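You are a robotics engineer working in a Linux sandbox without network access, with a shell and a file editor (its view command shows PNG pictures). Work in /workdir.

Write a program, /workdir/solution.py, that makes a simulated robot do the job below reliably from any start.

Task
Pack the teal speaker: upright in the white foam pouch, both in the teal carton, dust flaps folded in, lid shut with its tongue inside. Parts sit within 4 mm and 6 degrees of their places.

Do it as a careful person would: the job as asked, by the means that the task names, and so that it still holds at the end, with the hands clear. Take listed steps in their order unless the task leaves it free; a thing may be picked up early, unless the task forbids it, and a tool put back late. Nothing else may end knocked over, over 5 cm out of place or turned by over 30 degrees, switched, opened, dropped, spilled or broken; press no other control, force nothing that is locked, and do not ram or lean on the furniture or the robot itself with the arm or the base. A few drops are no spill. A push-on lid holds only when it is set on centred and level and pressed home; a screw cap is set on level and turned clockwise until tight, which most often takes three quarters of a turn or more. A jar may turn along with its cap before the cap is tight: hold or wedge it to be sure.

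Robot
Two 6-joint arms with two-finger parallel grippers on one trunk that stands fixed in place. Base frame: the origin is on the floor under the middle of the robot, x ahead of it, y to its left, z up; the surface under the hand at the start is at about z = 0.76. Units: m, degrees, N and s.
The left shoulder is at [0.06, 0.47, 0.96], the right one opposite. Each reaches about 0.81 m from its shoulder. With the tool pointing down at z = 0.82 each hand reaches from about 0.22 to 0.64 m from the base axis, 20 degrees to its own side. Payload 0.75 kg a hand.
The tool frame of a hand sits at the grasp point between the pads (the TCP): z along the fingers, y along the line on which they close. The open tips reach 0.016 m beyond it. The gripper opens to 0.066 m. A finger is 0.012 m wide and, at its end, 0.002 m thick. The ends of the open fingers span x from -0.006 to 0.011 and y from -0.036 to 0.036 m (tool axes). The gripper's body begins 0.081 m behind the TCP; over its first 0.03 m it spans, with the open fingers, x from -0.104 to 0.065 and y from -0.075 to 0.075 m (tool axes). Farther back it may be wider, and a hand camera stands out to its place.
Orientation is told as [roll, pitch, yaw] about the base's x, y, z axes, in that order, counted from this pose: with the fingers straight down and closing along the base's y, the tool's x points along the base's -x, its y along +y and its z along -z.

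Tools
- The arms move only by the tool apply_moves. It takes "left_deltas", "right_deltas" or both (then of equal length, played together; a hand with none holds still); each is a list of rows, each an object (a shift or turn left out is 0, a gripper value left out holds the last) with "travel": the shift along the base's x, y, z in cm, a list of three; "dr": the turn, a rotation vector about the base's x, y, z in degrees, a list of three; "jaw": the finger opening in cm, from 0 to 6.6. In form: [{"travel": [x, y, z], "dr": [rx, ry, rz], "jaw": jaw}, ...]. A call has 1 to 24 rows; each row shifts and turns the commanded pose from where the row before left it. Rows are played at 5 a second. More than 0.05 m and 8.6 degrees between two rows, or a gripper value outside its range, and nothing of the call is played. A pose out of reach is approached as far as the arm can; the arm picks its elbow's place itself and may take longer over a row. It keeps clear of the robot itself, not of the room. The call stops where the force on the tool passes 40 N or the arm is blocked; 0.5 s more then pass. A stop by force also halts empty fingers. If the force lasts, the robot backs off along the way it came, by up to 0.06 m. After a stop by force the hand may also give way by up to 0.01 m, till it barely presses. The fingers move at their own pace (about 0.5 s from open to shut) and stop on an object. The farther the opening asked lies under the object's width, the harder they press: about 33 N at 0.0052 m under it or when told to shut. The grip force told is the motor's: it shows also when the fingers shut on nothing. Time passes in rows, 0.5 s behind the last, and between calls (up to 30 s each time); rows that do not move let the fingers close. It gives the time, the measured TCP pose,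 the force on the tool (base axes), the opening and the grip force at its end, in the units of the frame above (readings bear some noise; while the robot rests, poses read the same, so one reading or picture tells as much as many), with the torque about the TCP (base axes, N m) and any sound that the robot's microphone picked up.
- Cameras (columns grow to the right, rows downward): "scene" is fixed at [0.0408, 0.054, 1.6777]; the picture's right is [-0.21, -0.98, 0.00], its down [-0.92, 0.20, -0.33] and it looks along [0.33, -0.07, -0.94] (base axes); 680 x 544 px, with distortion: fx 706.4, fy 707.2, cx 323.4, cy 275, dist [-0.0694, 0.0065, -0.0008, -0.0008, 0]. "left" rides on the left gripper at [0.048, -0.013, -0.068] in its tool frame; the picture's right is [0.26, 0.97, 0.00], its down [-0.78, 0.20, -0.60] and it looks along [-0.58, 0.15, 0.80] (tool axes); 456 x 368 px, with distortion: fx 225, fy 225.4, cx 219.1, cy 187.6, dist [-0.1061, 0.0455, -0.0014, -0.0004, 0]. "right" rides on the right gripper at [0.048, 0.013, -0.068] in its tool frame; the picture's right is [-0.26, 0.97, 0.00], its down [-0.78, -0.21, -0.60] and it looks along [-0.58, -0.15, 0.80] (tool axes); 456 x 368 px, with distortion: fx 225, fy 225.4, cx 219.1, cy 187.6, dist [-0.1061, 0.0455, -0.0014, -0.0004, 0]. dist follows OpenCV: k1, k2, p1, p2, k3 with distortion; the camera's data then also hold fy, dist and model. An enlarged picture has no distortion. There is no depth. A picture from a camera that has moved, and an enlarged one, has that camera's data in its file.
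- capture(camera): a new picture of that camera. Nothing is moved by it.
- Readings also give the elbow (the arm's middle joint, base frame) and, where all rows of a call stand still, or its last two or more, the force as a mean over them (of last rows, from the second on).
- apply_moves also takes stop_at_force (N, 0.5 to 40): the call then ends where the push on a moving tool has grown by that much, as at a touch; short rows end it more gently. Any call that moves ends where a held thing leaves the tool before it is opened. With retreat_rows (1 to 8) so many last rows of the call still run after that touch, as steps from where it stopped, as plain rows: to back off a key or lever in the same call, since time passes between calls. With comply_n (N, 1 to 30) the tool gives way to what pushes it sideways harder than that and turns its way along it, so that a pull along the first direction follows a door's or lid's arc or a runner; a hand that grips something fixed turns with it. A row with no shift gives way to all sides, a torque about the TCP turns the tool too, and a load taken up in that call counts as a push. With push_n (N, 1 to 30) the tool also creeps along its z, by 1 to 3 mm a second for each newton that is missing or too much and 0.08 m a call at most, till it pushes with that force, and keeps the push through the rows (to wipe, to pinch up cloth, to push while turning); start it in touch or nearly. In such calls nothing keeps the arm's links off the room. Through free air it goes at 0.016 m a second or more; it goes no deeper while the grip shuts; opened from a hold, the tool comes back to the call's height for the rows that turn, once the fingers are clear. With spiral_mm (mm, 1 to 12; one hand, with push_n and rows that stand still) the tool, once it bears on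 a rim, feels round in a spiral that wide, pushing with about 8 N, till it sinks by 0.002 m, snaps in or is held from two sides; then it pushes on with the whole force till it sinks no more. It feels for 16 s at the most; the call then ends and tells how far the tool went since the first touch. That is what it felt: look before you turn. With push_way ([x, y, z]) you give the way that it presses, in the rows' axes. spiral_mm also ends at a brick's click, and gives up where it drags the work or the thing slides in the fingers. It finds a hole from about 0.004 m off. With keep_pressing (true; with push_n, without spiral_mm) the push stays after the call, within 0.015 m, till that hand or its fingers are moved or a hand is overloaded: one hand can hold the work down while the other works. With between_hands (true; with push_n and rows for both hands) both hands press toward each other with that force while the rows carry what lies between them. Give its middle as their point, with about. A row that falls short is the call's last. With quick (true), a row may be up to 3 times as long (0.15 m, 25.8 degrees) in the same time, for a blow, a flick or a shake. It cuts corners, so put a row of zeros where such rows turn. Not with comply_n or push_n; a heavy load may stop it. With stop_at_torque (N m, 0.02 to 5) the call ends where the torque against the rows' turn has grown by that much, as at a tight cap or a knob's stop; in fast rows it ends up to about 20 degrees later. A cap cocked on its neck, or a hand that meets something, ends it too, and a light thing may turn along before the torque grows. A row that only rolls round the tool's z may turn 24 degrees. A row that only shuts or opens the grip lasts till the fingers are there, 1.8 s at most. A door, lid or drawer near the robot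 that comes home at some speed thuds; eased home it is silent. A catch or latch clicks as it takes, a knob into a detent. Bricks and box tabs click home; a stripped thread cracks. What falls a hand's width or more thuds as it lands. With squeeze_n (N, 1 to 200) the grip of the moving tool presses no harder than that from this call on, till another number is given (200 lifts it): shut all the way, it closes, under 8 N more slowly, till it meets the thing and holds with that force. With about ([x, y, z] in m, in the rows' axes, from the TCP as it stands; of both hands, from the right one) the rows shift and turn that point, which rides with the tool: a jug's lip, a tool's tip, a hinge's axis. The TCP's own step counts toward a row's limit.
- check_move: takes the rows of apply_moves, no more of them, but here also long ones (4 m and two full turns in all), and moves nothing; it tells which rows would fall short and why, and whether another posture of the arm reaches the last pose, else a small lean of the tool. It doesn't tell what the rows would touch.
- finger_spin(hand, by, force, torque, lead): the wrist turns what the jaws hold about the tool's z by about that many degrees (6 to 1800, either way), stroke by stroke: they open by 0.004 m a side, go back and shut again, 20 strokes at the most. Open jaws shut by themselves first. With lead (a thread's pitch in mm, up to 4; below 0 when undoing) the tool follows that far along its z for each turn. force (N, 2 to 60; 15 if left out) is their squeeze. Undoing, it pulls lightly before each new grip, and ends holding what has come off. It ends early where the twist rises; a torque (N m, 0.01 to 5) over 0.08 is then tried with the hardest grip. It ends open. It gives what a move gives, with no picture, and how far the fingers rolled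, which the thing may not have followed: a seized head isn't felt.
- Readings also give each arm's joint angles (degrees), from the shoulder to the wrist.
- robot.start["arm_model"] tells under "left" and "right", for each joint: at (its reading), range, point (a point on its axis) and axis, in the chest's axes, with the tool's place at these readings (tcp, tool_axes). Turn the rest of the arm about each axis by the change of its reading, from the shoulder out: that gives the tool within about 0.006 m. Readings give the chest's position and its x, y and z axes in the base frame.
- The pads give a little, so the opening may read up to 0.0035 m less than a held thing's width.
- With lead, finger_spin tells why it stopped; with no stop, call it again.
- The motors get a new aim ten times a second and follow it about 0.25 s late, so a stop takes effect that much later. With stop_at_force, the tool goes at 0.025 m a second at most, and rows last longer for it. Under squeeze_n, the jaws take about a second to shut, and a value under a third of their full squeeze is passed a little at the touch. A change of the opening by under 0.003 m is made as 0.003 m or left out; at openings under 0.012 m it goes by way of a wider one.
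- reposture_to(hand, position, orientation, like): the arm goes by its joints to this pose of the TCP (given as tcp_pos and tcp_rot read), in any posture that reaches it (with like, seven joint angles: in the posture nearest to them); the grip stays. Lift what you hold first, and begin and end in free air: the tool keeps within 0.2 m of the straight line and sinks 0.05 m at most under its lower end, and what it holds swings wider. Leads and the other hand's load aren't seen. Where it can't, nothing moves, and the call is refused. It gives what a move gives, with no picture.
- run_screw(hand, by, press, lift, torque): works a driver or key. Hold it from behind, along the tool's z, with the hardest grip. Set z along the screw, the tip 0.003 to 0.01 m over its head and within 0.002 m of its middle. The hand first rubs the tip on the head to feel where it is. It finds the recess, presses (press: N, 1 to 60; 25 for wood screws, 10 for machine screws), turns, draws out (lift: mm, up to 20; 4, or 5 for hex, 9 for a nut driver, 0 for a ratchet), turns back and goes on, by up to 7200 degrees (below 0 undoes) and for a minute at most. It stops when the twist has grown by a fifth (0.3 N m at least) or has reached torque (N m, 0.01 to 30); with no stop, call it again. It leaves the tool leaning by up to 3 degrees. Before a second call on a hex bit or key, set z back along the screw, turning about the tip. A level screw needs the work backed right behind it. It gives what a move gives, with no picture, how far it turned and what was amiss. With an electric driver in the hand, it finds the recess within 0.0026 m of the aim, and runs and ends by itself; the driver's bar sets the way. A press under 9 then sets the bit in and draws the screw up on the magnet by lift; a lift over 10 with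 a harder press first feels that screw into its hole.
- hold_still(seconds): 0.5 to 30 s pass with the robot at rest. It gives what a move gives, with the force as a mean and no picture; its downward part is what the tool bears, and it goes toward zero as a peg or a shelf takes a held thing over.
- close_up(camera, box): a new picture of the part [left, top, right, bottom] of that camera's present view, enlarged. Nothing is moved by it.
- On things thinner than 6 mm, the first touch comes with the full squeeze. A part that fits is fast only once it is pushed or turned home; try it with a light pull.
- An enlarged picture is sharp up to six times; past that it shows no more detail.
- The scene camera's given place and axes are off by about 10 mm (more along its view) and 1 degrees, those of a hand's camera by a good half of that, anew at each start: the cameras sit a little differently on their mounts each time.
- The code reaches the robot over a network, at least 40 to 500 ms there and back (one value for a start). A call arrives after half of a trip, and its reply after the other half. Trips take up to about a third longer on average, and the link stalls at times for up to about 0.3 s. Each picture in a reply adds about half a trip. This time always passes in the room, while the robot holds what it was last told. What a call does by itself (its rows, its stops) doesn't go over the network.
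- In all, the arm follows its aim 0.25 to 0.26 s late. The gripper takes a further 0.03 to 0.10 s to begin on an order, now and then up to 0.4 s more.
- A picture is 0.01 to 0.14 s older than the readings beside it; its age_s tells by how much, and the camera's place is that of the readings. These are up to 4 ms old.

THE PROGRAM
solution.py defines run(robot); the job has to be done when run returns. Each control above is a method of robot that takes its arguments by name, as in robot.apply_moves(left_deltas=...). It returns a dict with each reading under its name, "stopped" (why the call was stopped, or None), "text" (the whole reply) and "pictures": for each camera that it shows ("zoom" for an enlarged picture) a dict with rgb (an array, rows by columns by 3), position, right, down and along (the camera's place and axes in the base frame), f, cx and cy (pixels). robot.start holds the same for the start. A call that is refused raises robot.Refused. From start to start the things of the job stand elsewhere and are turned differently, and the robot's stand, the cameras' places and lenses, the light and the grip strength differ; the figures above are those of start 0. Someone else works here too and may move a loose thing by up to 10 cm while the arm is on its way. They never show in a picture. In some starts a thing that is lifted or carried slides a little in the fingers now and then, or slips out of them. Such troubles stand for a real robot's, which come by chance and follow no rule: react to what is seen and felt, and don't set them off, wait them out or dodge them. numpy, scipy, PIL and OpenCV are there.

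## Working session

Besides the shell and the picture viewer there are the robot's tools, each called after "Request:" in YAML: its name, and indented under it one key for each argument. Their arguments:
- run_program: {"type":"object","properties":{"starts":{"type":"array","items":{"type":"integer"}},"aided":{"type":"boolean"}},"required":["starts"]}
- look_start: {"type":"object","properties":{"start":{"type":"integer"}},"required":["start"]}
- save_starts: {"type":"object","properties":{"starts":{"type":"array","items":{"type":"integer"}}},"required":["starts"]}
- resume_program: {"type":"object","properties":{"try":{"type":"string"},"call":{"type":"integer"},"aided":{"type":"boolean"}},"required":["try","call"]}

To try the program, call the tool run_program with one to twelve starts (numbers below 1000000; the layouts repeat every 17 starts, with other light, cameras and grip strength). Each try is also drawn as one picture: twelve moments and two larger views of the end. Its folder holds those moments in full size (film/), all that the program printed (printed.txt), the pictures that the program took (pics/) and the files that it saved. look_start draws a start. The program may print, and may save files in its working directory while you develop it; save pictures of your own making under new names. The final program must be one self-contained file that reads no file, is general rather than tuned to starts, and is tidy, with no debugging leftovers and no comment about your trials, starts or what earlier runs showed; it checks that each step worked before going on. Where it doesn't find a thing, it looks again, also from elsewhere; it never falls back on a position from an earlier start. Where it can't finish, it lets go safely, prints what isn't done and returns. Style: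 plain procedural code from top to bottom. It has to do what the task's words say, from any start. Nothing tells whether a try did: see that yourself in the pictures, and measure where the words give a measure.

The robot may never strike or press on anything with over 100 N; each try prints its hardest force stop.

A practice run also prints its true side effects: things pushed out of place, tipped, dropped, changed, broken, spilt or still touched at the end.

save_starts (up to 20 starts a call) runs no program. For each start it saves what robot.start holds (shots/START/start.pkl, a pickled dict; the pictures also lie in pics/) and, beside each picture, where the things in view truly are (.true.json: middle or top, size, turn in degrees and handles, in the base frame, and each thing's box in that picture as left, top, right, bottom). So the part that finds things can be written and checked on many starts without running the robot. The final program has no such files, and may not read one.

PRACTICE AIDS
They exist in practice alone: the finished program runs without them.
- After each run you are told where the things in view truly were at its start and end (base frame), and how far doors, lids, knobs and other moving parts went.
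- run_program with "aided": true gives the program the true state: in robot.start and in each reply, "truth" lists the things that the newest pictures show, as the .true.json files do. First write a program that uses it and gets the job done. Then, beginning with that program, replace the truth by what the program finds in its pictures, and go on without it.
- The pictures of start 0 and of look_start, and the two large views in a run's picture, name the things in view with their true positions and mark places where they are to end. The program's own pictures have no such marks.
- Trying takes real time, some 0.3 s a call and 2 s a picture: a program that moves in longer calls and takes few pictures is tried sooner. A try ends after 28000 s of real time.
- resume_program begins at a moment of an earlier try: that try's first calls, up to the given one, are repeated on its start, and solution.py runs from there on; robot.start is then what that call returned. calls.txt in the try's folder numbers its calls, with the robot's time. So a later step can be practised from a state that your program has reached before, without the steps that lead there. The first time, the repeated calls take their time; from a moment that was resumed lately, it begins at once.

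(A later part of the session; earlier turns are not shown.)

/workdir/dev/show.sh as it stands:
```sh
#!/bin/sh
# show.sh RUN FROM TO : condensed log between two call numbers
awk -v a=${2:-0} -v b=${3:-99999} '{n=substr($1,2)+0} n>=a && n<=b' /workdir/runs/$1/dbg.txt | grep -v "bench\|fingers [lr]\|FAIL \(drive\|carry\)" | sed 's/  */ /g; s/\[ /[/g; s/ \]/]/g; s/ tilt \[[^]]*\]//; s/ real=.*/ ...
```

```bash
cd /workdir; sh dev/show.sh 033_start4 120 205; for s in 0 1 2 4 5 6 7 15; do echo == $s; grep "CK \(carry\|fold_flap\|raise_lid\|get_behind\|lower_lid\|tuck\)" runs/033_start$s/dbg.txt | sed 's/  */ /g' | awk '{print}' | sed 's/ pou .* tongue/ tongue/; s/real=.*//' | tail -n +3| head -9 | cut -c1-200; done
```

```text
[120] hold True fit 64 q1.00 gap 0.0568 change [-0.1 -0. 0.2 -0.1 -0.1 -0.] tips [0.2 0.1 67.5]
[120] look l carton fit 65 q1.00 change [-0.3 -0.3 -0. 0.1] vs truth [-14.7 -8. -0.5]
[122] settle [0.7 -0.8 5.3] [-1.9 1.4 -0.4] [0. 0.1 -0.8] elbow 62
[123] jaw 0 {'squeeze_n': 8} 0.0573 7.6
[124] jaw 0.066 {} 0.066 0.0
[127] look l carton fit 66 q0.97 change [0.3 0.4 0.1 -0.1] vs truth [-14.4 -7.6 -0.4] folds [131.4 132.3 143.3 99.9] f+ 132.0 f- 132.0 lid 140.8 tongue 100.0
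[127] SEAT pouch True q [0.9 0.56] seen [-0.5 1. 1.9] true [-3. 0.3 4. 1.] [1. -0.1 4. 0.]
[127] CK carry car [409, 144, 819] 5.0 t0 f+ 132.0 f- 132.0 lid 140.8 pou [410, 144, 809] 5.0 t0 spe [407, 144, 816] 6.0 t0 tongue 100.0 IN [-3. 0.3 4. 1.] [1. -0.1 4. 0.] t=225.1
[130] look l carton fit 69 q0.98 change [0.2 0.1 -0. -0.] vs truth [-14.3 -7.5 -0.4] folds [131.4 132.2 143.4 99.9] f+ 132.0 f- 132.0 lid 140.8 tongue 100.0
[132] settle [-0. -0.7 1.6] elbow 64
[133] ! apply_moves None heard: thud
[133] follow miss [0.7 -0.1 2.3] elbow 79
[133] CK fold_flap car [409, 144, 819] 5.0 t0 f+ -0.0 f- 132.1 lid 140.9 pou [410, 144, 809] 5.0 t0 spe [407, 144, 816] 6.0 t0 tongue 100.0 IN [-3. 0.3 4. 1.] [1. -0.1 4. 0.] t=244.7
[135] settle [0.9 1. 1.7] elbow 94
[136] ! apply_moves None heard: thud
[137] follow miss [0.1 0.1 2.3] elbow 84
[137] CK fold_flap car [409, 144, 819] 5.0 t0 f+ 41.7 f- -0.0 lid 141.0 pou [410, 144, 809] 5.0 t0 spe [407, 144, 816] 6.0 t0 tongue 100.0 IN [-3. 0.3 4. 1.] [1. -0.1 4. 0.] t=256.7
[140] look l carton fit 70 q0.96 change [2.6 1. 0.4 -0.3] vs truth [-14.8 -7.2 -0.] folds [49.6 41.7 142.7 99.9] f+ 47.4 f- 38.7 lid 141.5 tongue 100.0
[142] settle [-0.7 1.3 -2.2] elbow 84
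[143] ! apply_moves None heard: thud
[143] jaw 0 {'squeeze_n': 6} 0.0005 27.1
[144] follow miss [0.9 1.3 1.8] elbow 101
[145] jaw 0.05 {} 0.0498 0.1
[146] CK raise_lid car [414, 147, 819] 6.0 t0 f+ 47.4 f- 39.3 lid 101.8 pou [415, 148, 809] 6.0 t0 spe [411, 149, 816] 6.0 t0 tongue 54.6 IN [-3.9 1.4 4. 0.] [1.1 0.9 4. 0.] t=285.4
[148] look l carton fit 71 q0.97 change [2.6 1.5 0.3 1.3] vs truth [-14.3 -7.5 0.3] folds [48.5 45.1 102.5 66.7] f+ 47.4 f- 39.3 lid 101.8 tongue 54.6
[151] look r carton fit 72 q0.76 change [20. 12.7 -0.3 1.5] vs truth [4.4 7. -0.] folds [48.5 44.7 100.8 56.6] f+ 47.4 f- 39.3 lid 101.8 tongue 54.6
[153] settle [1.1 -1.2 -2.1] elbow 63
[153] CK get_behind_lid car [414, 147, 819] 6.0 t0 f+ 47.4 f- 39.3 lid 101.8 pou [415, 148, 809] 6.0 t0 spe [411, 149, 816] 6.0 t0 tongue 54.6 IN [-3.9 1.4 4. 0.] [1.1 0.9 4. 0.] t=302.4
[155] settle [-1.1 -0.6 -2.9] elbow 121
[156] ! apply_moves None heard: thud, thud
[157] follow miss [1.4 -0.3 -0.6] elbow 45
[157] push 46.0 tips [1.4 -4.7 155.4] F [-10.2, -12.7, 0.2]
[158] CK lower_lid car [414, 147, 819] 6.0 t0 f+ 9.1 f- 9.1 lid 48.0 pou [415, 148, 809] 6.0 t0 spe [411, 149, 816] 6.0 t0 tongue 55.4 IN [-3.9 1.4 4. 0.] [1.1 0.9 4. 0.] t=319.2
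[159] follow miss [1.7 -0.3 -0.5] elbow 46
[159] push 26.0 tips [1.7 6.5 143.] F [-7.2, -9.1, 2.1]
[161] look l carton fit 73 q0.73 change [0.1 -0.8 0.9 -0.1] vs truth [-14. -8.3 1.2] folds [5.1 -0. 23.4 67.5] f+ 4.1 f- 4.1 lid 23.7 tongue 56.1
[161] watch lid 23.4 tips [1.8 67.4 142.1]
[162] follow miss [1.3 -0.2 -0.9] elbow 45
[162] push 23.6 tips [1.2 7.6 140.9] F [-9.3, -11.6, 2.0]
[163] look l carton fit 74 q0.69 change [-0.1 0.1 0. -0.] vs truth [-14. -8.3 1.2] folds [5.1 0. 21. 69.] f+ 3.7 f- 3.7 lid 21.3 tongue 56.2
[163] watch lid 21.0 tips [1.4 67.6 141.7]
[164] settle [0. -0. 0.1] elbow 110
[165] look l carton fit 75 q0.73 change [0.3 -0.3 -0.3 -0.1] vs truth [-13.8 -8.6 0.9] folds [5.1 0. 21. 67.2] f+ 3.7 f- 3.7 lid 21.3 tongue 56.3
[165] watch lid 21.0 tips [-0.2 50.2 130.9]
[166] ! apply_moves None heard: thud
[166] follow miss [-1.3 1.6 -2.] elbow 108
[167] look l carton fit 76 q0.85 change [0.5 0.5 0.3 -0.] vs truth [-13.7 -8.2 1.2] folds [9. 0.3 21.8 101.3] f+ 3.7 f- 3.7 lid 21.2 tongue 101.0
[167] watch lid 21.8 tips [-1.1 31.8 119.4]
[168] follow miss [2.6 0.6 3.5] elbow 45
[168] push 6.9 tips [2.7 13.3 132.2] F [-8.7, -11.1, 3.8]
[169] look l carton fit 77 q0.77 change [0.1 -0.3 0.7 -0.1] vs truth [-13.6 -8.7 1.8] folds [9. 0.3 7.2 100.1] f+ 1.5 f- 1.5 lid 6.4 tongue 107.8
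[169] watch lid 7.2 tips [-0.8 32.4 118.1]
[170] CK tuck_tongue car [414, 147, 819] 6.0 t0 f+ 1.2 f- 1.2 lid 4.3 pou [415, 148, 809] 6.0 t0 spe [411, 149, 816] 6.0 t0 tongue 91.5 IN [-3.9 1.4 4. 0.] [1.1 0.9 4. 0.] t=340.9
[171] ! apply_moves None heard: thud, thud
[171] follow miss [2.9 0.6 6.9] elbow 46
[171] push -4.3 tips [3. 14.5 126.3] F [-3.8, -4.8, 7.1]
[172] ! apply_moves None heard: thud
[172] follow miss [-0.1 1.6 -2.] elbow 46
[172] push 29.6 tips [0.1 6.8 144.1] F [10.9, 12.7, -3.7]
[174] look l carton fit 78 q0.70 change [-0.3 -0. -0.8 0.2] vs truth [-14.1 -8.6 1.1] folds [4.8 0.3 26.3 71.6] f+ 4.5 f- 4.5 lid 26.5 tongue 66.0
[174] watch lid 26.3 tips [0.2 65.9 150.8]
[175] follow miss [1.6 -0.4 -1.6] elbow 45
[175] push 24.3 tips [1.5 7.1 140.7] F [-8.8, -10.5, 2.3]
[176] look l carton fit 79 q0.63 change [0.2 0.1 0.1 -0.1] vs truth [-14. -8.5 1.1] folds [4.8 0.3 21.1 83.8] f+ 3.7 f- 3.7 lid 21.4 tongue 65.9
[176] watch lid 21.1 tips [-0.1 66. 150.7]
[178] settle [-1.1 1.2 -2.4] [-0.7 -0.4 -1.8] elbow 110
[179] look l carton fit 80 q0.68 change [0.1 0.1 -0. -0.] vs truth [-14.1 -8.5 1.1] folds [4.8 0.3 20.8 63.1] f+ 3.7 f- 3.7 lid 21.0 tongue 65.8
[179] watch lid 20.8 tips [-0.7 50. 129.1]
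[180] ! apply_moves None heard: thud
[180] follow miss [-0.9 1.2 -2.7] elbow 108
[181] look l carton fit 81 q0.86 change [0.5 0.3 -0.1 -0.] vs truth [-13.7 -8.3 1.1] folds [9. 0.3 21.1 102.] f+ 3.6 f- 3.6 lid 20.6 tongue 101.9
[181] watch lid 21.1 tips [-1.1 31.7 119.1]
[182] follow miss [2.9 -0.2 3.4] elbow 45
[182] push 8.1 tips [2.9 12.3 133.2] F [-8.7, -13.2, 3.0]
[183] look l carton fit 82 q0.79 change [0.2 -0.1 0.6 -0.1] vs truth [-13.6 -8.5 1.6] folds [9. 0.3 9.1 99.8] f+ 1.8 f- 1.8 lid 8.5 tongue 107.7
[183] watch lid 9.1 tips [-0.9 31.9 118.]
[184] CK tuck_tongue car [414, 147, 819] 6.0 t0 f+ 1.4 f- 1.4 lid 5.7 pou [415, 148, 809] 6.0 t0 spe [411, 149, 816] 6.0 t0 tongue 92.3 IN [-3.9 1.4 4. 0.] [1.1 0.9 4. 0.] t=364.8
[185] ! apply_moves None heard: thud, thud, thud, thud
[185] follow miss [2.9 0.9 7.4] elbow 46
[185] push -5.0 tips [2.9 14.8 126.2] F [-6.2, -7.7, 5.5]
[186] ! apply_moves None heard: thud
[186] follow miss [-0.6 1.8 -2.1] elbow 46
[186] push 30.3 tips [-0.3 6.8 144.4] F [10.3, 13.3, -3.9]
[188] look l carton fit 83 q0.75 change [-0.2 -0. -0.4 0.1] vs truth [-14. -8.5 1.2] folds [5. 0.3 26.9 74.5] f+ 4.6 f- 4.6 lid 27.1 tongue 66.1
[188] watch lid 26.9 tips [0.9 65.2 150.3]
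[189] follow miss [2. -0.6 -1.8] elbow 45
[189] push 24.3 tips [1.9 6.9 140.5] F [-10.6, -12.5, 1.9]
[190] look l carton fit 84 q0.73 change [0.4 0.2 0.2 -0.1] vs truth [-13.9 -8.4 1.3] folds [5. 0.3 20.3 72.3] f+ 3.6 f- 3.6 lid 20.6 tongue 66.0
[190] watch lid 20.3 tips [0.6 65.3 150.2]
[192] settle [-0.7 1. -3.3] [-0.3 -0.2 1.9] elbow 110
[193] look l carton fit 85 q0.74 change [0.9 0.2 0. 0.1] vs truth [-13.5 -8.4 1.4] folds [5. 0.3 20.6 71.7] f+ 3.6 f- 3.6 lid 20.8 tongue 65.8
[193] watch lid 20.6 tips [-0.4 50. 132.8]
[194] ! apply_moves None heard: thud
[194] follow miss [-0.7 1.1 -3.4] elbow 108
[195] look l carton fit 86 q0.89 change [-0.1 0.2 -0.2 -0.1] vs truth [-14. -8.4 1.2] folds [9. 0.3 21.3 101.2] f+ 3.6 f- 3.6 lid 20.8 tongue 100.9
[195] watch lid 21.3 tips [-0.2 31.9 118.4]
[196] nudge [0.1 -1.4 3.]
[197] look l carton fit 87 q0.81 change [0.6 0.4 0.1 0.] vs truth [-13.5 -8.2 1.3] folds [9. 0.3 21.3 99.8] f+ 3.6 f- 3.6 lid 20.7 tongue 105.7
[197] watch lid 21.3 tips [-0.2 30.7 119.6]
[198] follow miss [2.8 -0.2 2.9] elbow 45
[198] push 8.0 tips [2.8 12.3 132.6] F [-8.5, -10.8, 3.9]
[199] look l carton fit 88 q0.78 change [0. -1.4 1. -0.1] vs truth [-13.3 -8.9 2.2] folds [9. 0.3 6.3 100.1] f+ 1.4 f- 1.4 lid 5.4 tongue 109.5
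[199] watch lid 6.3 tips [0. 32.6 118.3]
[200] CK tuck_tongue car [414, 147, 819] 6.0 t0 f+ 1.3 f- 1.3 lid 4.9 pou [415, 148, 809] 6.0 t0 spe [411, 149, 816] 6.0 t0 tongue 91.9 IN [-3.9 1.4 4. 0.] [1.1 0.9 4. 0.] t=390.9
[201] ! apply_moves None heard: thud, thud
[201] follow miss [3.7 1. 5.3] elbow 46
[201] push -2.3 tips [3.8 14.7 126.4] F [0.3, -0.5, 3.7]
[202] follow miss [0.1 0.9 -3.2] elbow 46
[202] push 30.3 tips [0.2 5.8 143.4] F [10.2, 12.4, -3.9]
[204] look l carton fit 89 q0.79 change [-0. 1.4 0. 0.1] vs truth [-13.7 -7.3 2.3] folds [4.5 0.2 13.4 84.] f+ 2.4 f- 2.4 lid 12.5 tongue 94.6
[204] watch lid 13.4 tips [0.1 61.4 149.2]
[205] follow miss [-0.7 1.7 -4.5] elbow 44
[205] push 35.3 tips [-0.5 4.1 145.3] F [-9.0, -11.3, 0.5]
== 0
[93] CK carry car [345, 137, 819] 5.0 t0 f+ 132.0 f- 132.0 lid 140.5 tongue 100.0 t=188.0 
[130] CK carry car [345, 138, 819] 4.0 t0 f+ 132.1 f- 132.2 lid 141.3 tongue 100.0 IN [-0.9 1.1 4. 0. ] [0. 0. 4. 0.] t=248.2 
[136] CK fold_flap car [345, 138, 819] 4.0 t0 f+ -0.0 f- 132.2 lid 141.4 tongue 100.1 IN [-0.9 1.1 4. 0. ] [0. 0. 4. 0.] t=268.4 
[140] CK fold_flap car [345, 138, 819] 4.0 t0 f+ 40.8 f- -0.0 lid 141.5 tongue 100.1 IN [-1. 0.1 4. 0. ] [0. 0. 4. 0.] t=280.9 
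[149] CK raise_lid car [352, 138, 819] 4.0 t0 f+ 47.7 f- 39.1 lid 103.0 tongue 55.6 IN [-2.9 2.2 4. 0. ] [-1. 0.1 4. 0. ] t=311.8 
[157] CK get_behind_lid car [352, 138, 819] 4.0 t0 f+ 47.7 f- 39.1 lid 103.0 tongue 55.6 IN [-2.9 2.2 4. 0. ] [-1. 0.1 4. 0. ] t=331.0 
[165] CK lower_lid car [352, 138, 819] 4.0 t0 f+ 8.6 f- 8.6 lid 46.1 tongue 56.3 IN [-2.9 2.2 4. 0. ] [-1. 0.1 4. 0. ] t=352.4 
[178] CK tuck_tongue car [352, 138, 819] 4.0 t0 f+ 1.3 f- 1.3 lid 4.6 tongue 91.7 IN [-2.9 2.2 4. 0. ] [-1. 0.1 4. 0. ] t=377.3 
[196] CK tuck_tongue car [352, 137, 819] 4.0 t0 f+ 0.8 f- 0.8 lid 1.3 tongue 89.0 IN [-2.9 2.2 4. 0. ] [-1. 0.1 4. -1. ] t=408.1 
== 1
[103] CK carry car [402, 138, 819] 5.0 t0 f+ 132.0 f- 132.0 lid 140.9 tongue 100.0 t=179.0 
[128] CK carry car [402, 138, 819] 5.0 t0 f+ 132.0 f- 132.0 lid 141.0 tongue 100.0 IN [ 4. -0.3 4. 0. ] [-0.9 1.1 4. -1. ] t=213.6 
[134] CK fold_flap car [402, 138, 819] 5.0 t0 f+ -0.0 f- 132.1 lid 141.1 tongue 100.0 IN [ 4. -0.3 4. 0. ] [-0.9 1.1 4. -1. ] t=231.8 
[138] CK fold_flap car [402, 138, 819] 5.0 t0 f+ 41.7 f- -0.0 lid 141.2 tongue 100.1 IN [ 4. -0.3 4. 0. ] [-0.9 1.1 4. -1. ] t=243.4 
[148] CK raise_lid car [407, 140, 819] 5.0 t0 f+ 46.1 f- 40.2 lid 104.3 tongue 55.8 IN [ 4. -0.3 4. 0. ] [-0.9 1.1 4. -1. ] t=271.6 
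[155] CK get_behind_lid car [407, 140, 819] 5.0 t0 f+ 46.1 f- 40.2 lid 104.3 tongue 55.8 IN [ 4. -0.3 4. 0. ] [-0.9 1.1 4. -1. ] t=287.5 
[160] CK lower_lid car [407, 140, 819] 5.0 t0 f+ 9.1 f- 9.1 lid 48.0 tongue 56.4 IN [ 4. -0.3 4. 0. ] [-0.9 1.1 4. -1. ] t=303.9 
[178] CK tuck_tongue car [407, 140, 819] 5.0 t0 f+ 1.4 f- 1.4 lid 5.6 tongue 92.3 IN [ 4. -0.3 4. 0. ] [-1. 0.1 4. -1. ] t=328.2 
[198] CK tuck_tongue car [407, 140, 819] 5.0 t0 f+ 1.6 f- 1.6 lid 7.1 tongue 93.1 IN [ 4. -0.3 4. 0. ] [-1. 0.1 4. -1. ] t=354.0 
== 2
[101] CK carry car [350, -5, 819] 48.0 t0 f+ 132.0 f- 132.0 lid 140.1 tongue 100.0 t=171.1 
[118] CK carry car [345, 128, 819] 4.0 t0 f+ 132.0 f- 132.0 lid 140.9 tongue 100.0 t=196.6 
[151] CK carry car [344, 126, 819] 5.0 t0 f+ 132.0 f- 132.0 lid 141.4 tongue 100.0 IN [-1.1 -0.9 4. 0. ] [-0.2 -2. 4. 1. ] t=238.9 
[157] CK fold_flap car [344, 126, 819] 5.0 t0 f+ 0.3 f- 132.0 lid 141.5 tongue 100.0 IN [-1.1 -0.9 4. 0. ] [-0.2 -2. 4. 1. ] t=256.4 
[161] CK fold_flap car [344, 126, 819] 5.0 t0 f+ 42.5 f- -0.0 lid 141.6 tongue 100.0 IN [-1.1 -0.9 4. 0. ] [-0.2 -2. 4. 1. ] t=267.4 
[170] CK raise_lid car [344, 126, 819] 5.0 t0 f+ 52.4 f- 40.7 lid 103.8 tongue 53.8 IN [-3.1 -0.7 4. 1. ] [-1.2 -1.9 4. 0. ] t=294.0 
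[178] CK get_behind_lid car [344, 126, 819] 5.0 t0 f+ 52.4 f- 40.7 lid 103.8 tongue 53.8 IN [-3.1 -0.7 4. 1. ] [-1.2 -1.9 4. 0. ] t=310.4 
[184] CK lower_lid car [344, 126, 819] 5.0 t0 f+ 9.5 f- 9.5 lid 49.1 tongue 54.5 IN [-3.1 -0.7 4. 1. ] [-1.2 -1.9 4. 0. ] t=327.6 
[199] CK tuck_tongue car [344, 126, 819] 5.0 t0 f+ 1.3 f- 1.3 lid 4.8 tongue 91.8 IN [-3.1 -0.7 4. 1. ] [-1.2 -1.9 4. 0. ] t=348.6 
== 4
[97] CK carry car [409, 144, 819] 5.0 t0 f+ 132.0 f- 132.0 lid 140.7 tongue 100.0 t=172.7 
[127] CK carry car [409, 144, 819] 5.0 t0 f+ 132.0 f- 132.0 lid 140.8 tongue 100.0 IN [-3. 0.3 4. 1. ] [ 1. -0.1 4. 0. ] t=225.1 
[133] CK fold_flap car [409, 144, 819] 5.0 t0 f+ -0.0 f- 132.1 lid 140.9 tongue 100.0 IN [-3. 0.3 4. 1. ] [ 1. -0.1 4. 0. ] t=244.7 
[137] CK fold_flap car [409, 144, 819] 5.0 t0 f+ 41.7 f- -0.0 lid 141.0 tongue 100.0 IN [-3. 0.3 4. 1. ] [ 1. -0.1 4. 0. ] t=256.7 
[146] CK raise_lid car [414, 147, 819] 6.0 t0 f+ 47.4 f- 39.3 lid 101.8 tongue 54.6 IN [-3.9 1.4 4. 0. ] [1.1 0.9 4. 0. ] t=285.4 
[153] CK get_behind_lid car [414, 147, 819] 6.0 t0 f+ 47.4 f- 39.3 lid 101.8 tongue 54.6 IN [-3.9 1.4 4. 0. ] [1.1 0.9 4. 0. ] t=302.4 
[158] CK lower_lid car [414, 147, 819] 6.0 t0 f+ 9.1 f- 9.1 lid 48.0 tongue 55.4 IN [-3.9 1.4 4. 0. ] [1.1 0.9 4. 0. ] t=319.2 
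[170] CK tuck_tongue car [414, 147, 819] 6.0 t0 f+ 1.2 f- 1.2 lid 4.3 tongue 91.5 IN [-3.9 1.4 4. 0. ] [1.1 0.9 4. 0. ] t=340.9 
[184] CK tuck_tongue car [414, 147, 819] 6.0 t0 f+ 1.4 f- 1.4 lid 5.7 tongue 92.3 IN [-3.9 1.4 4. 0. ] [1.1 0.9 4. 0. ] t=364.8 
== 5
[99] CK carry car [358, 141, 819] 5.0 t0 f+ 132.0 f- 132.0 lid 139.7 tongue 100.0 t=199.9 
[132] CK carry car [358, 141, 819] 5.0 t0 f+ 132.0 f- 132.0 lid 142.2 tongue 100.0 IN [ 3. -0.3 4. 0. ] [0.1 1. 4. 0. ] t=252.3 
[138] CK fold_flap car [358, 141, 819] 5.0 t0 f+ -0.0 f- 132.1 lid 142.3 tongue 100.0 IN [ 3. -0.3 4. 0. ] [0.1 1. 4. 0. ] t=272.1 
[142] CK fold_flap car [358, 141, 819] 5.0 t0 f+ 41.1 f- -0.0 lid 142.4 tongue 100.0 IN [ 3. -0.3 4. -1. ] [0.1 1. 4. 1. ] t=284.5 
[152] CK raise_lid car [360, 142, 819] 7.0 t0 f+ 51.0 f- 39.3 lid 99.6 tongue 54.4 IN [4.1 0.5 4. 0. ] [-0.9 1.1 4. 0. ] t=315.2 
[159] CK get_behind_lid car [360, 142, 819] 7.0 t0 f+ 51.0 f- 39.3 lid 99.6 tongue 54.4 IN [4.1 0.5 4. 0. ] [-0.9 1.1 4. 0. ] t=332.8 
[166] CK lower_lid car [360, 142, 819] 7.0 t0 f+ 9.4 f- 9.4 lid 49.0 tongue 55.2 IN [4.1 0.5 4. 0. ] [-0.9 1.1 4. 0. ] t=352.9 
[178] CK tuck_tongue car [360, 142, 819] 7.0 t0 f+ 1.2 f- 1.2 lid 4.0 tongue 91.3 IN [ 4. -0.5 4. 0. ] [-1. 0.1 4. 0. ] t=376.2 
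[195] CK tuck_tongue car [360, 142, 819] 7.0 t0 f+ 1.8 f- 1.8 lid 8.0 tongue 93.5 IN [ 4. -0.5 4. -1. ] [-1. 0.1 4. 0. ] t=404.1 
== 6
[99] CK carry car [359, 135, 819] 5.0 t0 f+ 132.0 f- 132.0 lid 140.6 tongue 100.0 t=186.5 
[123] CK carry car [359, 135, 819] 5.0 t0 f+ 132.0 f- 132.0 lid 141.6 tongue 100.0 IN [-0.9 1.1 4. 0. ] [ 1. -0.1 4. -1. ] t=228.3 
[129] CK fold_flap car [359, 135, 819] 5.0 t0 f+ -0.0 f- 132.0 lid 141.7 tongue 100.0 IN [-0.9 1.1 4. 0. ] [ 1. -0.1 4. -1. ] t=247.4 
[133] CK fold_flap car [359, 135, 819] 5.0 t0 f+ 41.5 f- -0.0 lid 141.9 tongue 100.0 IN [-0.9 1.1 4. 0. ] [ 1. -0.1 4. -1. ] t=259.5 
[143] CK raise_lid car [362, 138, 819] 5.0 t0 f+ 51.0 f- 39.6 lid 105.0 tongue 56.8 IN [0. 0. 4. 0.] [-0.2 -2. 4. -1. ] t=289.2 
[151] CK get_behind_lid car [362, 138, 819] 5.0 t0 f+ 51.0 f- 39.6 lid 105.0 tongue 56.8 IN [0. 0. 4. 0.] [-0.2 -2. 4. -1. ] t=307.8 
[158] CK lower_lid car [362, 138, 819] 5.0 t0 f+ 8.9 f- 8.9 lid 47.2 tongue 57.4 IN [0. 0. 4. 0.] [-0.2 -2. 4. -1. ] t=327.1 
[168] CK tuck_tongue car [362, 138, 819] 5.0 t0 f+ 1.4 f- 1.4 lid 5.5 tongue 92.2 IN [0. 0. 4. 0.] [-0.2 -2. 4. -1. ] t=346.9 
[183] CK tuck_tongue car [362, 138, 819] 5.0 t0 f+ 1.3 f- 1.3 lid 4.8 tongue 91.8 IN [0. 0. 4. 0.] [-0.2 -2. 4. -1. ] t=371.1 
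== 7
[145] CK carry car [429, 134, 819] -179.0 t0 f+ 132.1 f- 132.1 lid 146.2 tongue 100.1 t=256.9 
[164] CK carry car [346, 135, 819] 6.0 t0 f+ 132.2 f- 132.2 lid 147.2 tongue 100.1 t=296.4 
[201] CK carry car [347, 133, 819] 6.0 t0 f+ 132.2 f- 132.3 lid 146.9 tongue 100.1 IN [0.1 1. 4. 0. ] [ 0.7 -3.1 4. 0. ] t=348.3 
[207] CK fold_flap car [347, 133, 819] 6.0 t0 f+ -0.0 f- 132.3 lid 147.0 tongue 100.1 IN [0.1 1. 4. 0. ] [ 0.7 -3.1 4. 0. ] t=366.8 
[211] CK fold_flap car [347, 133, 819] 6.0 t0 f+ 41.4 f- -0.0 lid 147.1 tongue 100.1 IN [0.2 2. 4. 0. ] [ 0.8 -2.1 4. 0. ] t=378.5 
[221] CK raise_lid car [355, 133, 819] 6.0 t0 f+ 43.2 f- 40.2 lid 106.7 tongue 54.8 IN [ 2.8 -2.3 4. 0. ] [-1.2 -1.9 4. 0. ] t=407.2 
[229] CK get_behind_lid car [355, 133, 819] 6.0 t0 f+ 43.2 f- 40.2 lid 106.7 tongue 54.8 IN [ 2.8 -2.3 4. 0. ] [-1.2 -1.9 4. 0. ] t=424.4 
[235] CK lower_lid car [355, 133, 819] 7.0 t0 f+ 8.3 f- 8.3 lid 45.0 tongue 55.4 IN [ 2.8 -2.3 4. 0. ] [-1.2 -1.9 4. -1. ] t=442.2 
[247] CK tuck_tongue car [355, 133, 819] 6.0 t0 f+ 0.8 f- 0.8 lid 1.4 tongue 89.1 IN [ 2.8 -2.3 4. 0. ] [-1.2 -1.9 4. 0. ] t=462.3 
== 15
[95] CK carry car [345, 134, 819] 5.0 t0 f+ 132.0 f- 132.0 lid 141.4 tongue 100.0 t=162.2 
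[124] CK carry car [344, 132, 819] 6.0 t0 f+ 132.0 f- 132.1 lid 141.4 tongue 100.0 IN [-4.1 -0.5 4. 0. ] [-0.2 -2. 4. 1. ] t=208.6 
[130] CK fold_flap car [344, 132, 819] 6.0 t0 f+ -0.0 f- 132.1 lid 141.5 tongue 100.0 IN [-4.1 -0.5 4. 0. ] [-0.2 -2. 4. 1. ] t=226.4 
[134] CK fold_flap car [344, 132, 819] 6.0 t0 f+ 41.4 f- -0.0 lid 141.6 tongue 100.0 IN [-4.1 -0.5 4. 0. ] [-0.2 -2. 4. 1. ] t=237.7 
[144] CK raise_lid car [355, 134, 819] 7.0 t0 f+ 46.3 f- 40.0 lid 99.3 tongue 52.4 IN [-4.3 -2.5 4. 0. ] [-4.2 -1.5 4. 0. ] t=266.4 
[152] CK get_behind_lid car [355, 134, 819] 7.0 t0 f+ 46.3 f- 40.0 lid 99.3 tongue 52.4 IN [-4.3 -2.5 4. 0. ] [-4.2 -1.5 4. 0. ] t=283.1 
[157] CK lower_lid car [355, 134, 819] 7.0 t0 f+ 8.7 f- 8.7 lid 46.5 tongue 53.0 IN [-4.3 -2.5 4. 0. ] [-4.2 -1.5 4. 0. ] t=298.8 
[169] CK tuck_tongue car [355, 134, 819] 7.0 t0 f+ 1.5 f- 1.5 lid 6.2 tongue 92.7 IN [-4.3 -2.5 4. 0. ] [-4.2 -1.5 4. 0. ] t=318.6 
[186] CK tuck_tongue car [355, 134, 819] 7.0 t0 f+ 1.3 f- 1.3 lid 4.6 tongue 91.6 IN [-4.3 -2.5 4. 0. ] [-4.2 -1.5 4. 0. ] t=342.0 
```

```bash
cd /workdir; sh dev/show.sh 033_start7 211 270; echo; sh dev/show.sh 033_start15 134 146; cat runs/033_start7/printed.txt | tail -5; ls runs/033_start7 | grep -v "fit_\|ck_"
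```

```text
[211] ! apply_moves None stops so far: 1, the hardest at 44 N
[211] follow miss [1.4 1.3 2.] elbow 91
[211] CK fold_flap car [347, 133, 819] 6.0 t0 f+ 41.4 f- -0.0 lid 147.1 pou [348, 131, 809] -174.0 t0 spe [348, 129, 816] -174.0 t0 tongue 100.1 IN [0.2 2. 4. 0.] [0.8 -2.1 4. 0.] t=378.5
[212] ! apply_moves None stops so far: 1, the hardest at 44 N
[213] ! apply_moves None stops so far: 1, the hardest at 44 N
[214] look l carton fit 95 q0.99 change [6.6 1. 0.5 -0.3] vs truth [3.2 0.5 0.1] folds [45.2 42.7 149.7 78.3] f+ 43.0 f- 39.6 lid 147.8 tongue 100.1
[215] ! apply_moves None stops so far: 1, the hardest at 44 N
[216] ! apply_moves None stops so far: 1, the hardest at 44 N
[216] settle [-0.4 1.9 -1.5] elbow 92
[217] ! apply_moves None stops so far: 1, the hardest at 44 N
[217] jaw 0 {'squeeze_n': 6} 0.0004 27.2
[218] ! apply_moves None stops so far: 1, the hardest at 44 N
[219] ! apply_moves None stops so far: 1, the hardest at 44 N
[219] follow miss [0.4 1.9 4.9] elbow 109
[220] ! apply_moves None stops so far: 1, the hardest at 44 N
[220] jaw 0.05 {} 0.0503 0.1
[221] ! apply_moves None stops so far: 1, the hardest at 44 N
[221] CK raise_lid car [355, 133, 819] 6.0 t0 f+ 43.2 f- 40.2 lid 106.7 pou [354, 131, 809] -174.0 t0 spe [351, 133, 816] -174.0 t0 tongue 54.8 IN [2.8 -2.3 4. 0.] [-1.2 -1.9 4. 0.] t=407.2
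[222] ! apply_moves None stops so far: 1, the hardest at 44 N
[223] look l carton fit 96 q0.97 change [1.6 -1.8 0.3 0.2] vs truth [2.9 -0.1 0.4] folds [44.8 45.1 105.5 29.] f+ 43.2 f- 40.2 lid 106.7 tongue 54.8
[224] ! apply_moves None stops so far: 1, the hardest at 44 N
[225] ! apply_moves None stops so far: 1, the hardest at 44 N
[226] look r carton fit 97 q0.82 change [3. -4.8 -0.1 0.7] vs truth [6.4 -4.7 0.3] folds [45.5 44.3 106.5 34.6] f+ 43.2 f- 40.2 lid 106.7 tongue 54.8
[227] ! apply_moves None stops so far: 1, the hardest at 44 N
[228] ! apply_moves None stops so far: 1, the hardest at 44 N
[229] ! apply_moves None stops so far: 1, the hardest at 44 N
[229] settle [-1. -2.6 -4.] [-0.2 -1.8 -2.9] elbow 84
[229] CK get_behind_lid car [355, 133, 819] 6.0 t0 f+ 43.2 f- 40.2 lid 106.7 pou [354, 131, 809] -174.0 t0 spe [351, 133, 816] -174.0 t0 tongue 54.8 IN [2.8 -2.3 4. 0.] [-1.2 -1.9 4. 0.] t=4
[230] ! apply_moves None stops so far: 1, the hardest at 44 N
[231] ! apply_moves None stops so far: 1, the hardest at 44 N
[232] ! apply_moves None stops so far: 1, the hardest at 44 N
[232] settle [-4.8 1.6 -3.4] [0.3 -0.4 -0.4] elbow 128
[233] ! apply_moves None heard: thud, thud | stops so far: 1, the hardest at 44 N
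[234] ! apply_moves None stops so far: 1, the hardest at 44 N
[234] follow miss [-0.6 -2.1 -5.] elbow 71
[234] push 46.0 tips [-0.8 -6.2 151.] F [-7.1, -9.6, 0.7]
[235] ! apply_moves None stops so far: 1, the hardest at 44 N
[235] CK lower_lid car [355, 133, 819] 7.0 t0 f+ 8.3 f- 8.3 lid 45.0 pou [354, 131, 809] -174.0 t0 spe [351, 133, 816] -174.0 t0 tongue 55.4 IN [2.8 -2.3 4. 0.] [-1.2 -1.9 4. -1.] t=442.2
[236] ! apply_moves None stops so far: 1, the hardest at 44 N
[236] follow miss [-0.5 -1.2 -5.9] elbow 68
[236] push 26.0 tips [-0.6 5.8 137.6] F [-6.9, -10.7, 2.0]
[237] ! apply_moves None stops so far: 1, the hardest at 44 N
[238] look l carton fit 98 q0.76 change [0.4 0.5 1.4 -0.] vs truth [3.3 0.4 1.8] folds [9. 5. 19.8 22.4] f+ 3.4 f- 3.4 lid 19.2 tongue 55.9
[238] watch lid 19.8 tips [-6.5 60.8 142.5]
[239] ! apply_moves None stops so far: 1, the hardest at 44 N
[239] settle [-1.1 -0.9 -0.9] elbow 118
[240] look l carton fit 99 q0.88 change [-0.4 1.2 -0.2 0.1] vs truth [3.2 0.2 1.6] folds [9. 5. 19.8 18.9] f+ 3.4 f- 3.4 lid 19.1 tongue 56.0
[240] watch lid 19.8 tips [-0.5 52.1 138.1]
[241] ! apply_moves None heard: thud | stops so far: 1, the hardest at 44 N
[241] follow miss [-0.5 0.2 -1.1] elbow 116
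[242] look l carton fit 100 q0.84 change [-0.5 0.3 -0.2 0.] vs truth [3.3 -0.6 1.5] folds [9. 5.1 19.3 100.1] f+ 3.4 f- 3.4 lid 19.1 tongue 97.8
[242] watch lid 19.3 tips [-0. 32.1 121.]
[243] ! apply_moves None stops so far: 1, the hardest at 44 N
[243] nudge [0.2 -1.6 0.6]
[244] look l carton fit 101 q0.80 change [-0.7 0.4 -0.2 -0.] vs truth [3.3 -0.7 1.3] folds [13.5 5.1 19.8 99.2] f+ 3.4 f- 3.4 lid 19.0 tongue 104.5
[244] watch lid 19.8 tips [0.4 30.7 121.8]
[245] ! apply_moves None heard: thud | stops so far: 1, the hardest at 44 N
[245] follow miss [-0.3 -2.1 -6.2] elbow 67
[245] push 11.2 tips [-0.5 10. 126.1] F [-5.2, -7.5, 3.0]
[246] look l carton fit 102 q0.86 change [-2.2 0.5 0.3 0.] vs truth [1.9 -0.8 1.6] folds [4.5 0. 2.4 100.] f+ 0.8 f- 0.8 lid 1.2 tongue 89.0
[246] watch lid 2.4 tips [2.1 30.6 121.3]
[247] ! apply_moves None stops so far: 1, the hardest at 44 N
[247] CK tuck_tongue car [355, 133, 819] 6.0 t0 f+ 0.8 f- 0.8 lid 1.4 pou [354, 131, 809] -174.0 t0 spe [351, 133, 816] -174.0 t0 tongue 89.1 IN [2.8 -2.3 4. 0.] [-1.2 -1.9 4. 0.] t=462.3
[248] ! apply_moves None heard: thud | stops so far: 1, the hardest at 44 N
[248] follow miss [0.5 -0.6 -2.] elbow 66
[248] push 4.8 tips [0.4 12.8 125.] F [-5.8, -8.1, 3.9]
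[249] ! apply_moves None heard: thud | stops so far: 1, the hardest at 44 N
[249] follow miss [-0.1 -1. -7.9] elbow 68
[249] push 32.0 tips [-0.2 3.1 139.8] F [6.9, 9.6, -3.9]
[250] ! hold_still None stops so far: 1, the hardest at 44 N
[251] look l carton fit 103 q0.63 change [-1.3 0.8 -0.3 0.] vs truth [1.4 -0.5 1.3] folds [4.5 0. 23.4 87.2] f+ 4.2 f- 4.2 lid 24.2 tongue 66.4
[251] watch lid 23.4 tips [2. 65.6 152.4]
[252] ! apply_moves None stops so far: 1, the hardest at 44 N
[252] follow miss [0. -1.8 -5.6] elbow 68
[252] push 29.6 tips [-0.2 3.5 140.4] F [5.4, 6.1, -2.1]
[253] look l carton fit 104 q0.72 change [0.5 0.1 -0.1 -0.] vs truth [3.1 -0.5 1.2] folds [4.5 0. 24. 72.6] f+ 4.2 f- 4.2 lid 24.1 tongue 66.3
[253] watch lid 24.0 tips [0.1 65.8 152.5]
[254] ! apply_moves None stops so far: 1, the hardest at 44 N
[254] follow miss [0.4 0. 2.] elbow 67
[254] push 26.6 tips [0.4 6.7 146.] F [-5.8, -9.0, 1.5]
[255] look l carton fit 105 q0.81 change [-0.7 0.3 -0. -0.] vs truth [3.1 -0.4 1.2] folds [9.1 0.5 29.3 76.1] f+ 5.0 f- 5.0 lid 29.3 tongue 66.2
[255] watch lid 29.3 tips [-0. 65.9 152.6]
[256] ! apply_moves None stops so far: 1, the hardest at 44 N
[256] follow miss [0.8 -0.3 -5.5] elbow 67
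[256] push 18.3 tips [0.8 9.6 132.3] F [-4.6, -7.4, 2.5]
[257] look l carton fit 106 q0.85 change [-0.3 1.4 0.9 -0.1] vs truth [3.3 0.7 2.2] folds [4.5 0.5 11.1 71.3] f+ 2.1 f- 2.1 lid 10.2 tongue 66.1
[257] watch lid 11.1 tips [-0.5 64.6 152.3]
[258] ! apply_moves None stops so far: 1, the hardest at 44 N
[258] settle [-0.8 0.2 -2.9] elbow 118
[259] look l carton fit 107 q0.83 change [-0.8 0.6 -0.4 0.1] vs truth [2.9 0. 1.8] folds [4.5 0.5 11.1 70.9] f+ 2.1 f- 2.1 lid 10.2 tongue 66.0
[259] watch lid 11.1 tips [-0.1 51.3 128.5]
[260] ! apply_moves None stops so far: 1, the hardest at 44 N
[260] follow miss [-0.1 2.9 -1.7] elbow 116
[261] look l carton fit 108 q0.80 change [-0.5 -0.5 0.2 0.1] vs truth [3.4 -0.7 2.] folds [9. 0.5 10.2 82.9] f+ 2.0 f- 2.0 lid 9.5 tongue 78.7
[261] watch lid 10.2 tips [0.2 35.5 119.5]
[262] ! apply_moves None stops so far: 1, the hardest at 44 N
[262] nudge [0.3 -3. 2.]
[263] look l carton fit 109 q0.77 change [-0.4 -1. 3.3 0.] vs truth [2.9 0.7 4.3] folds [9. 0.5 12.4 70.] f+ 1.6 f- 1.6 lid 6.8 tongue 71.7
[263] watch lid 12.4 tips [0.6 32.1 117.5]
[264] ! apply_moves None stops so far: 1, the hardest at 44 N
[264] nudge [0.1 -1.6 3.]
[265] look l carton fit 110 q0.71 change [1. -1.3 -0.1 -0.] vs truth [4.8 0.7 4.1] folds [9. 0.5 12.6 70.] f+ 1.6 f- 1.6 lid 6.8 tongue 71.6
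[265] watch lid 12.6 tips [-1.4 31.5 118.4]
[266] ! apply_moves None stops so far: 1, the hardest at 44 N
[266] nudge [0.1 -1. 3.]
[267] look l carton fit 111 q0.68 change [1.1 -1.3 1.1 0.] vs truth [6.8 1.7 4.2] folds [9. 0.5 13.5 66.7] f+ 1.5 f- 1.5 lid 6.2 tongue 69.8
[267] watch lid 13.5 tips [-4.3 30. 119.]
[268] ! apply_moves None stops so far: 1, the hardest at 44 N
[268] follow miss [1.4 -1. -4.3] elbow 66
[268] push 9.8 tips [1.3 11.3 126.9] F [-5.8, -7.4, 2.0]
[269] look l carton fit 112 q0.75 change [-5.3 -0.7 -4.9 -0.] vs truth [3.4 -1.3 1.2] folds [9. 0.5 0.8 45.7] f+ 1.0 f- 1.0 lid 2.5 tongue 44.6
[269] watch lid 0.8 tips [-1.4 28. 124.4]
[270] ! apply_moves None stops so far: 1, the hardest at 44 N
[270] CK tuck_tongue car [355, 132, 819] 6.0 t0 f+ 1.0 f- 1.0 lid 2.6 pou [354, 131, 809] -174.0 t0 spe [351, 132, 816] -174.0 t0 tongue 45.4 IN [2.9 -1.3 4. 0.] [-1.1 -0.9 4. 0.] t=491.4

[134] follow miss [0.7 0.3 3.1] elbow 91
[134] CK fold_flap car [344, 132, 819] 6.0 t0 f+ 41.4 f- -0.0 lid 141.6 pou [344, 130, 809] 7.0 t0 spe [340, 129, 816] -173.0 t0 tongue 100.0 IN [-4.1 -0.5 4. 0.] [-0.2 -2. 4. 1.] t=237.7
[137] look l carton fit 67 q0.95 change [8.8 0.1 0.5 0.4] vs truth [7.3 4.3 -0.4] folds [48.7 42.7 143.6 99.9] f+ 46.3 f- 39.5 lid 142.3 tongue 100.1
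[140] settle [0.6 2.5 -0.4] [0.9 0.2 0.8] elbow 91
[141] ! apply_moves None heard: thud
[141] jaw 0 {'squeeze_n': 6} 0.0007 15.2
[142] follow miss [2.5 2.5 2.] elbow 107
[143] jaw 0.05 {} 0.0503 0.0
[144] CK raise_lid car [355, 134, 819] 7.0 t0 f+ 46.3 f- 40.0 lid 99.3 pou [351, 132, 809] 7.0 t0 spe [347, 129, 816] -173.0 t0 tongue 52.4 IN [-4.3 -2.5 4. 0.] [-4.2 -1.5 4. 0.] t=266.4
[146] look l carton fit 68 q0.98 change [1.8 1.2 0.3 0.5] vs truth [7. 3.7 -0.1] folds [47.4 46.1 100. 55.5] f+ 46.3 f- 40.0 lid 99.3 tongue 52.4
Going on from a new look: the right arm was stopped: stopped in row 5 (right hand): the force on the tool passed its limit at 44 N (the readings are from after the stop); the commanded pose is now the measured one
calls.txt
dbg.txt
film
film.png
pics
printed.txt
solution.py
```

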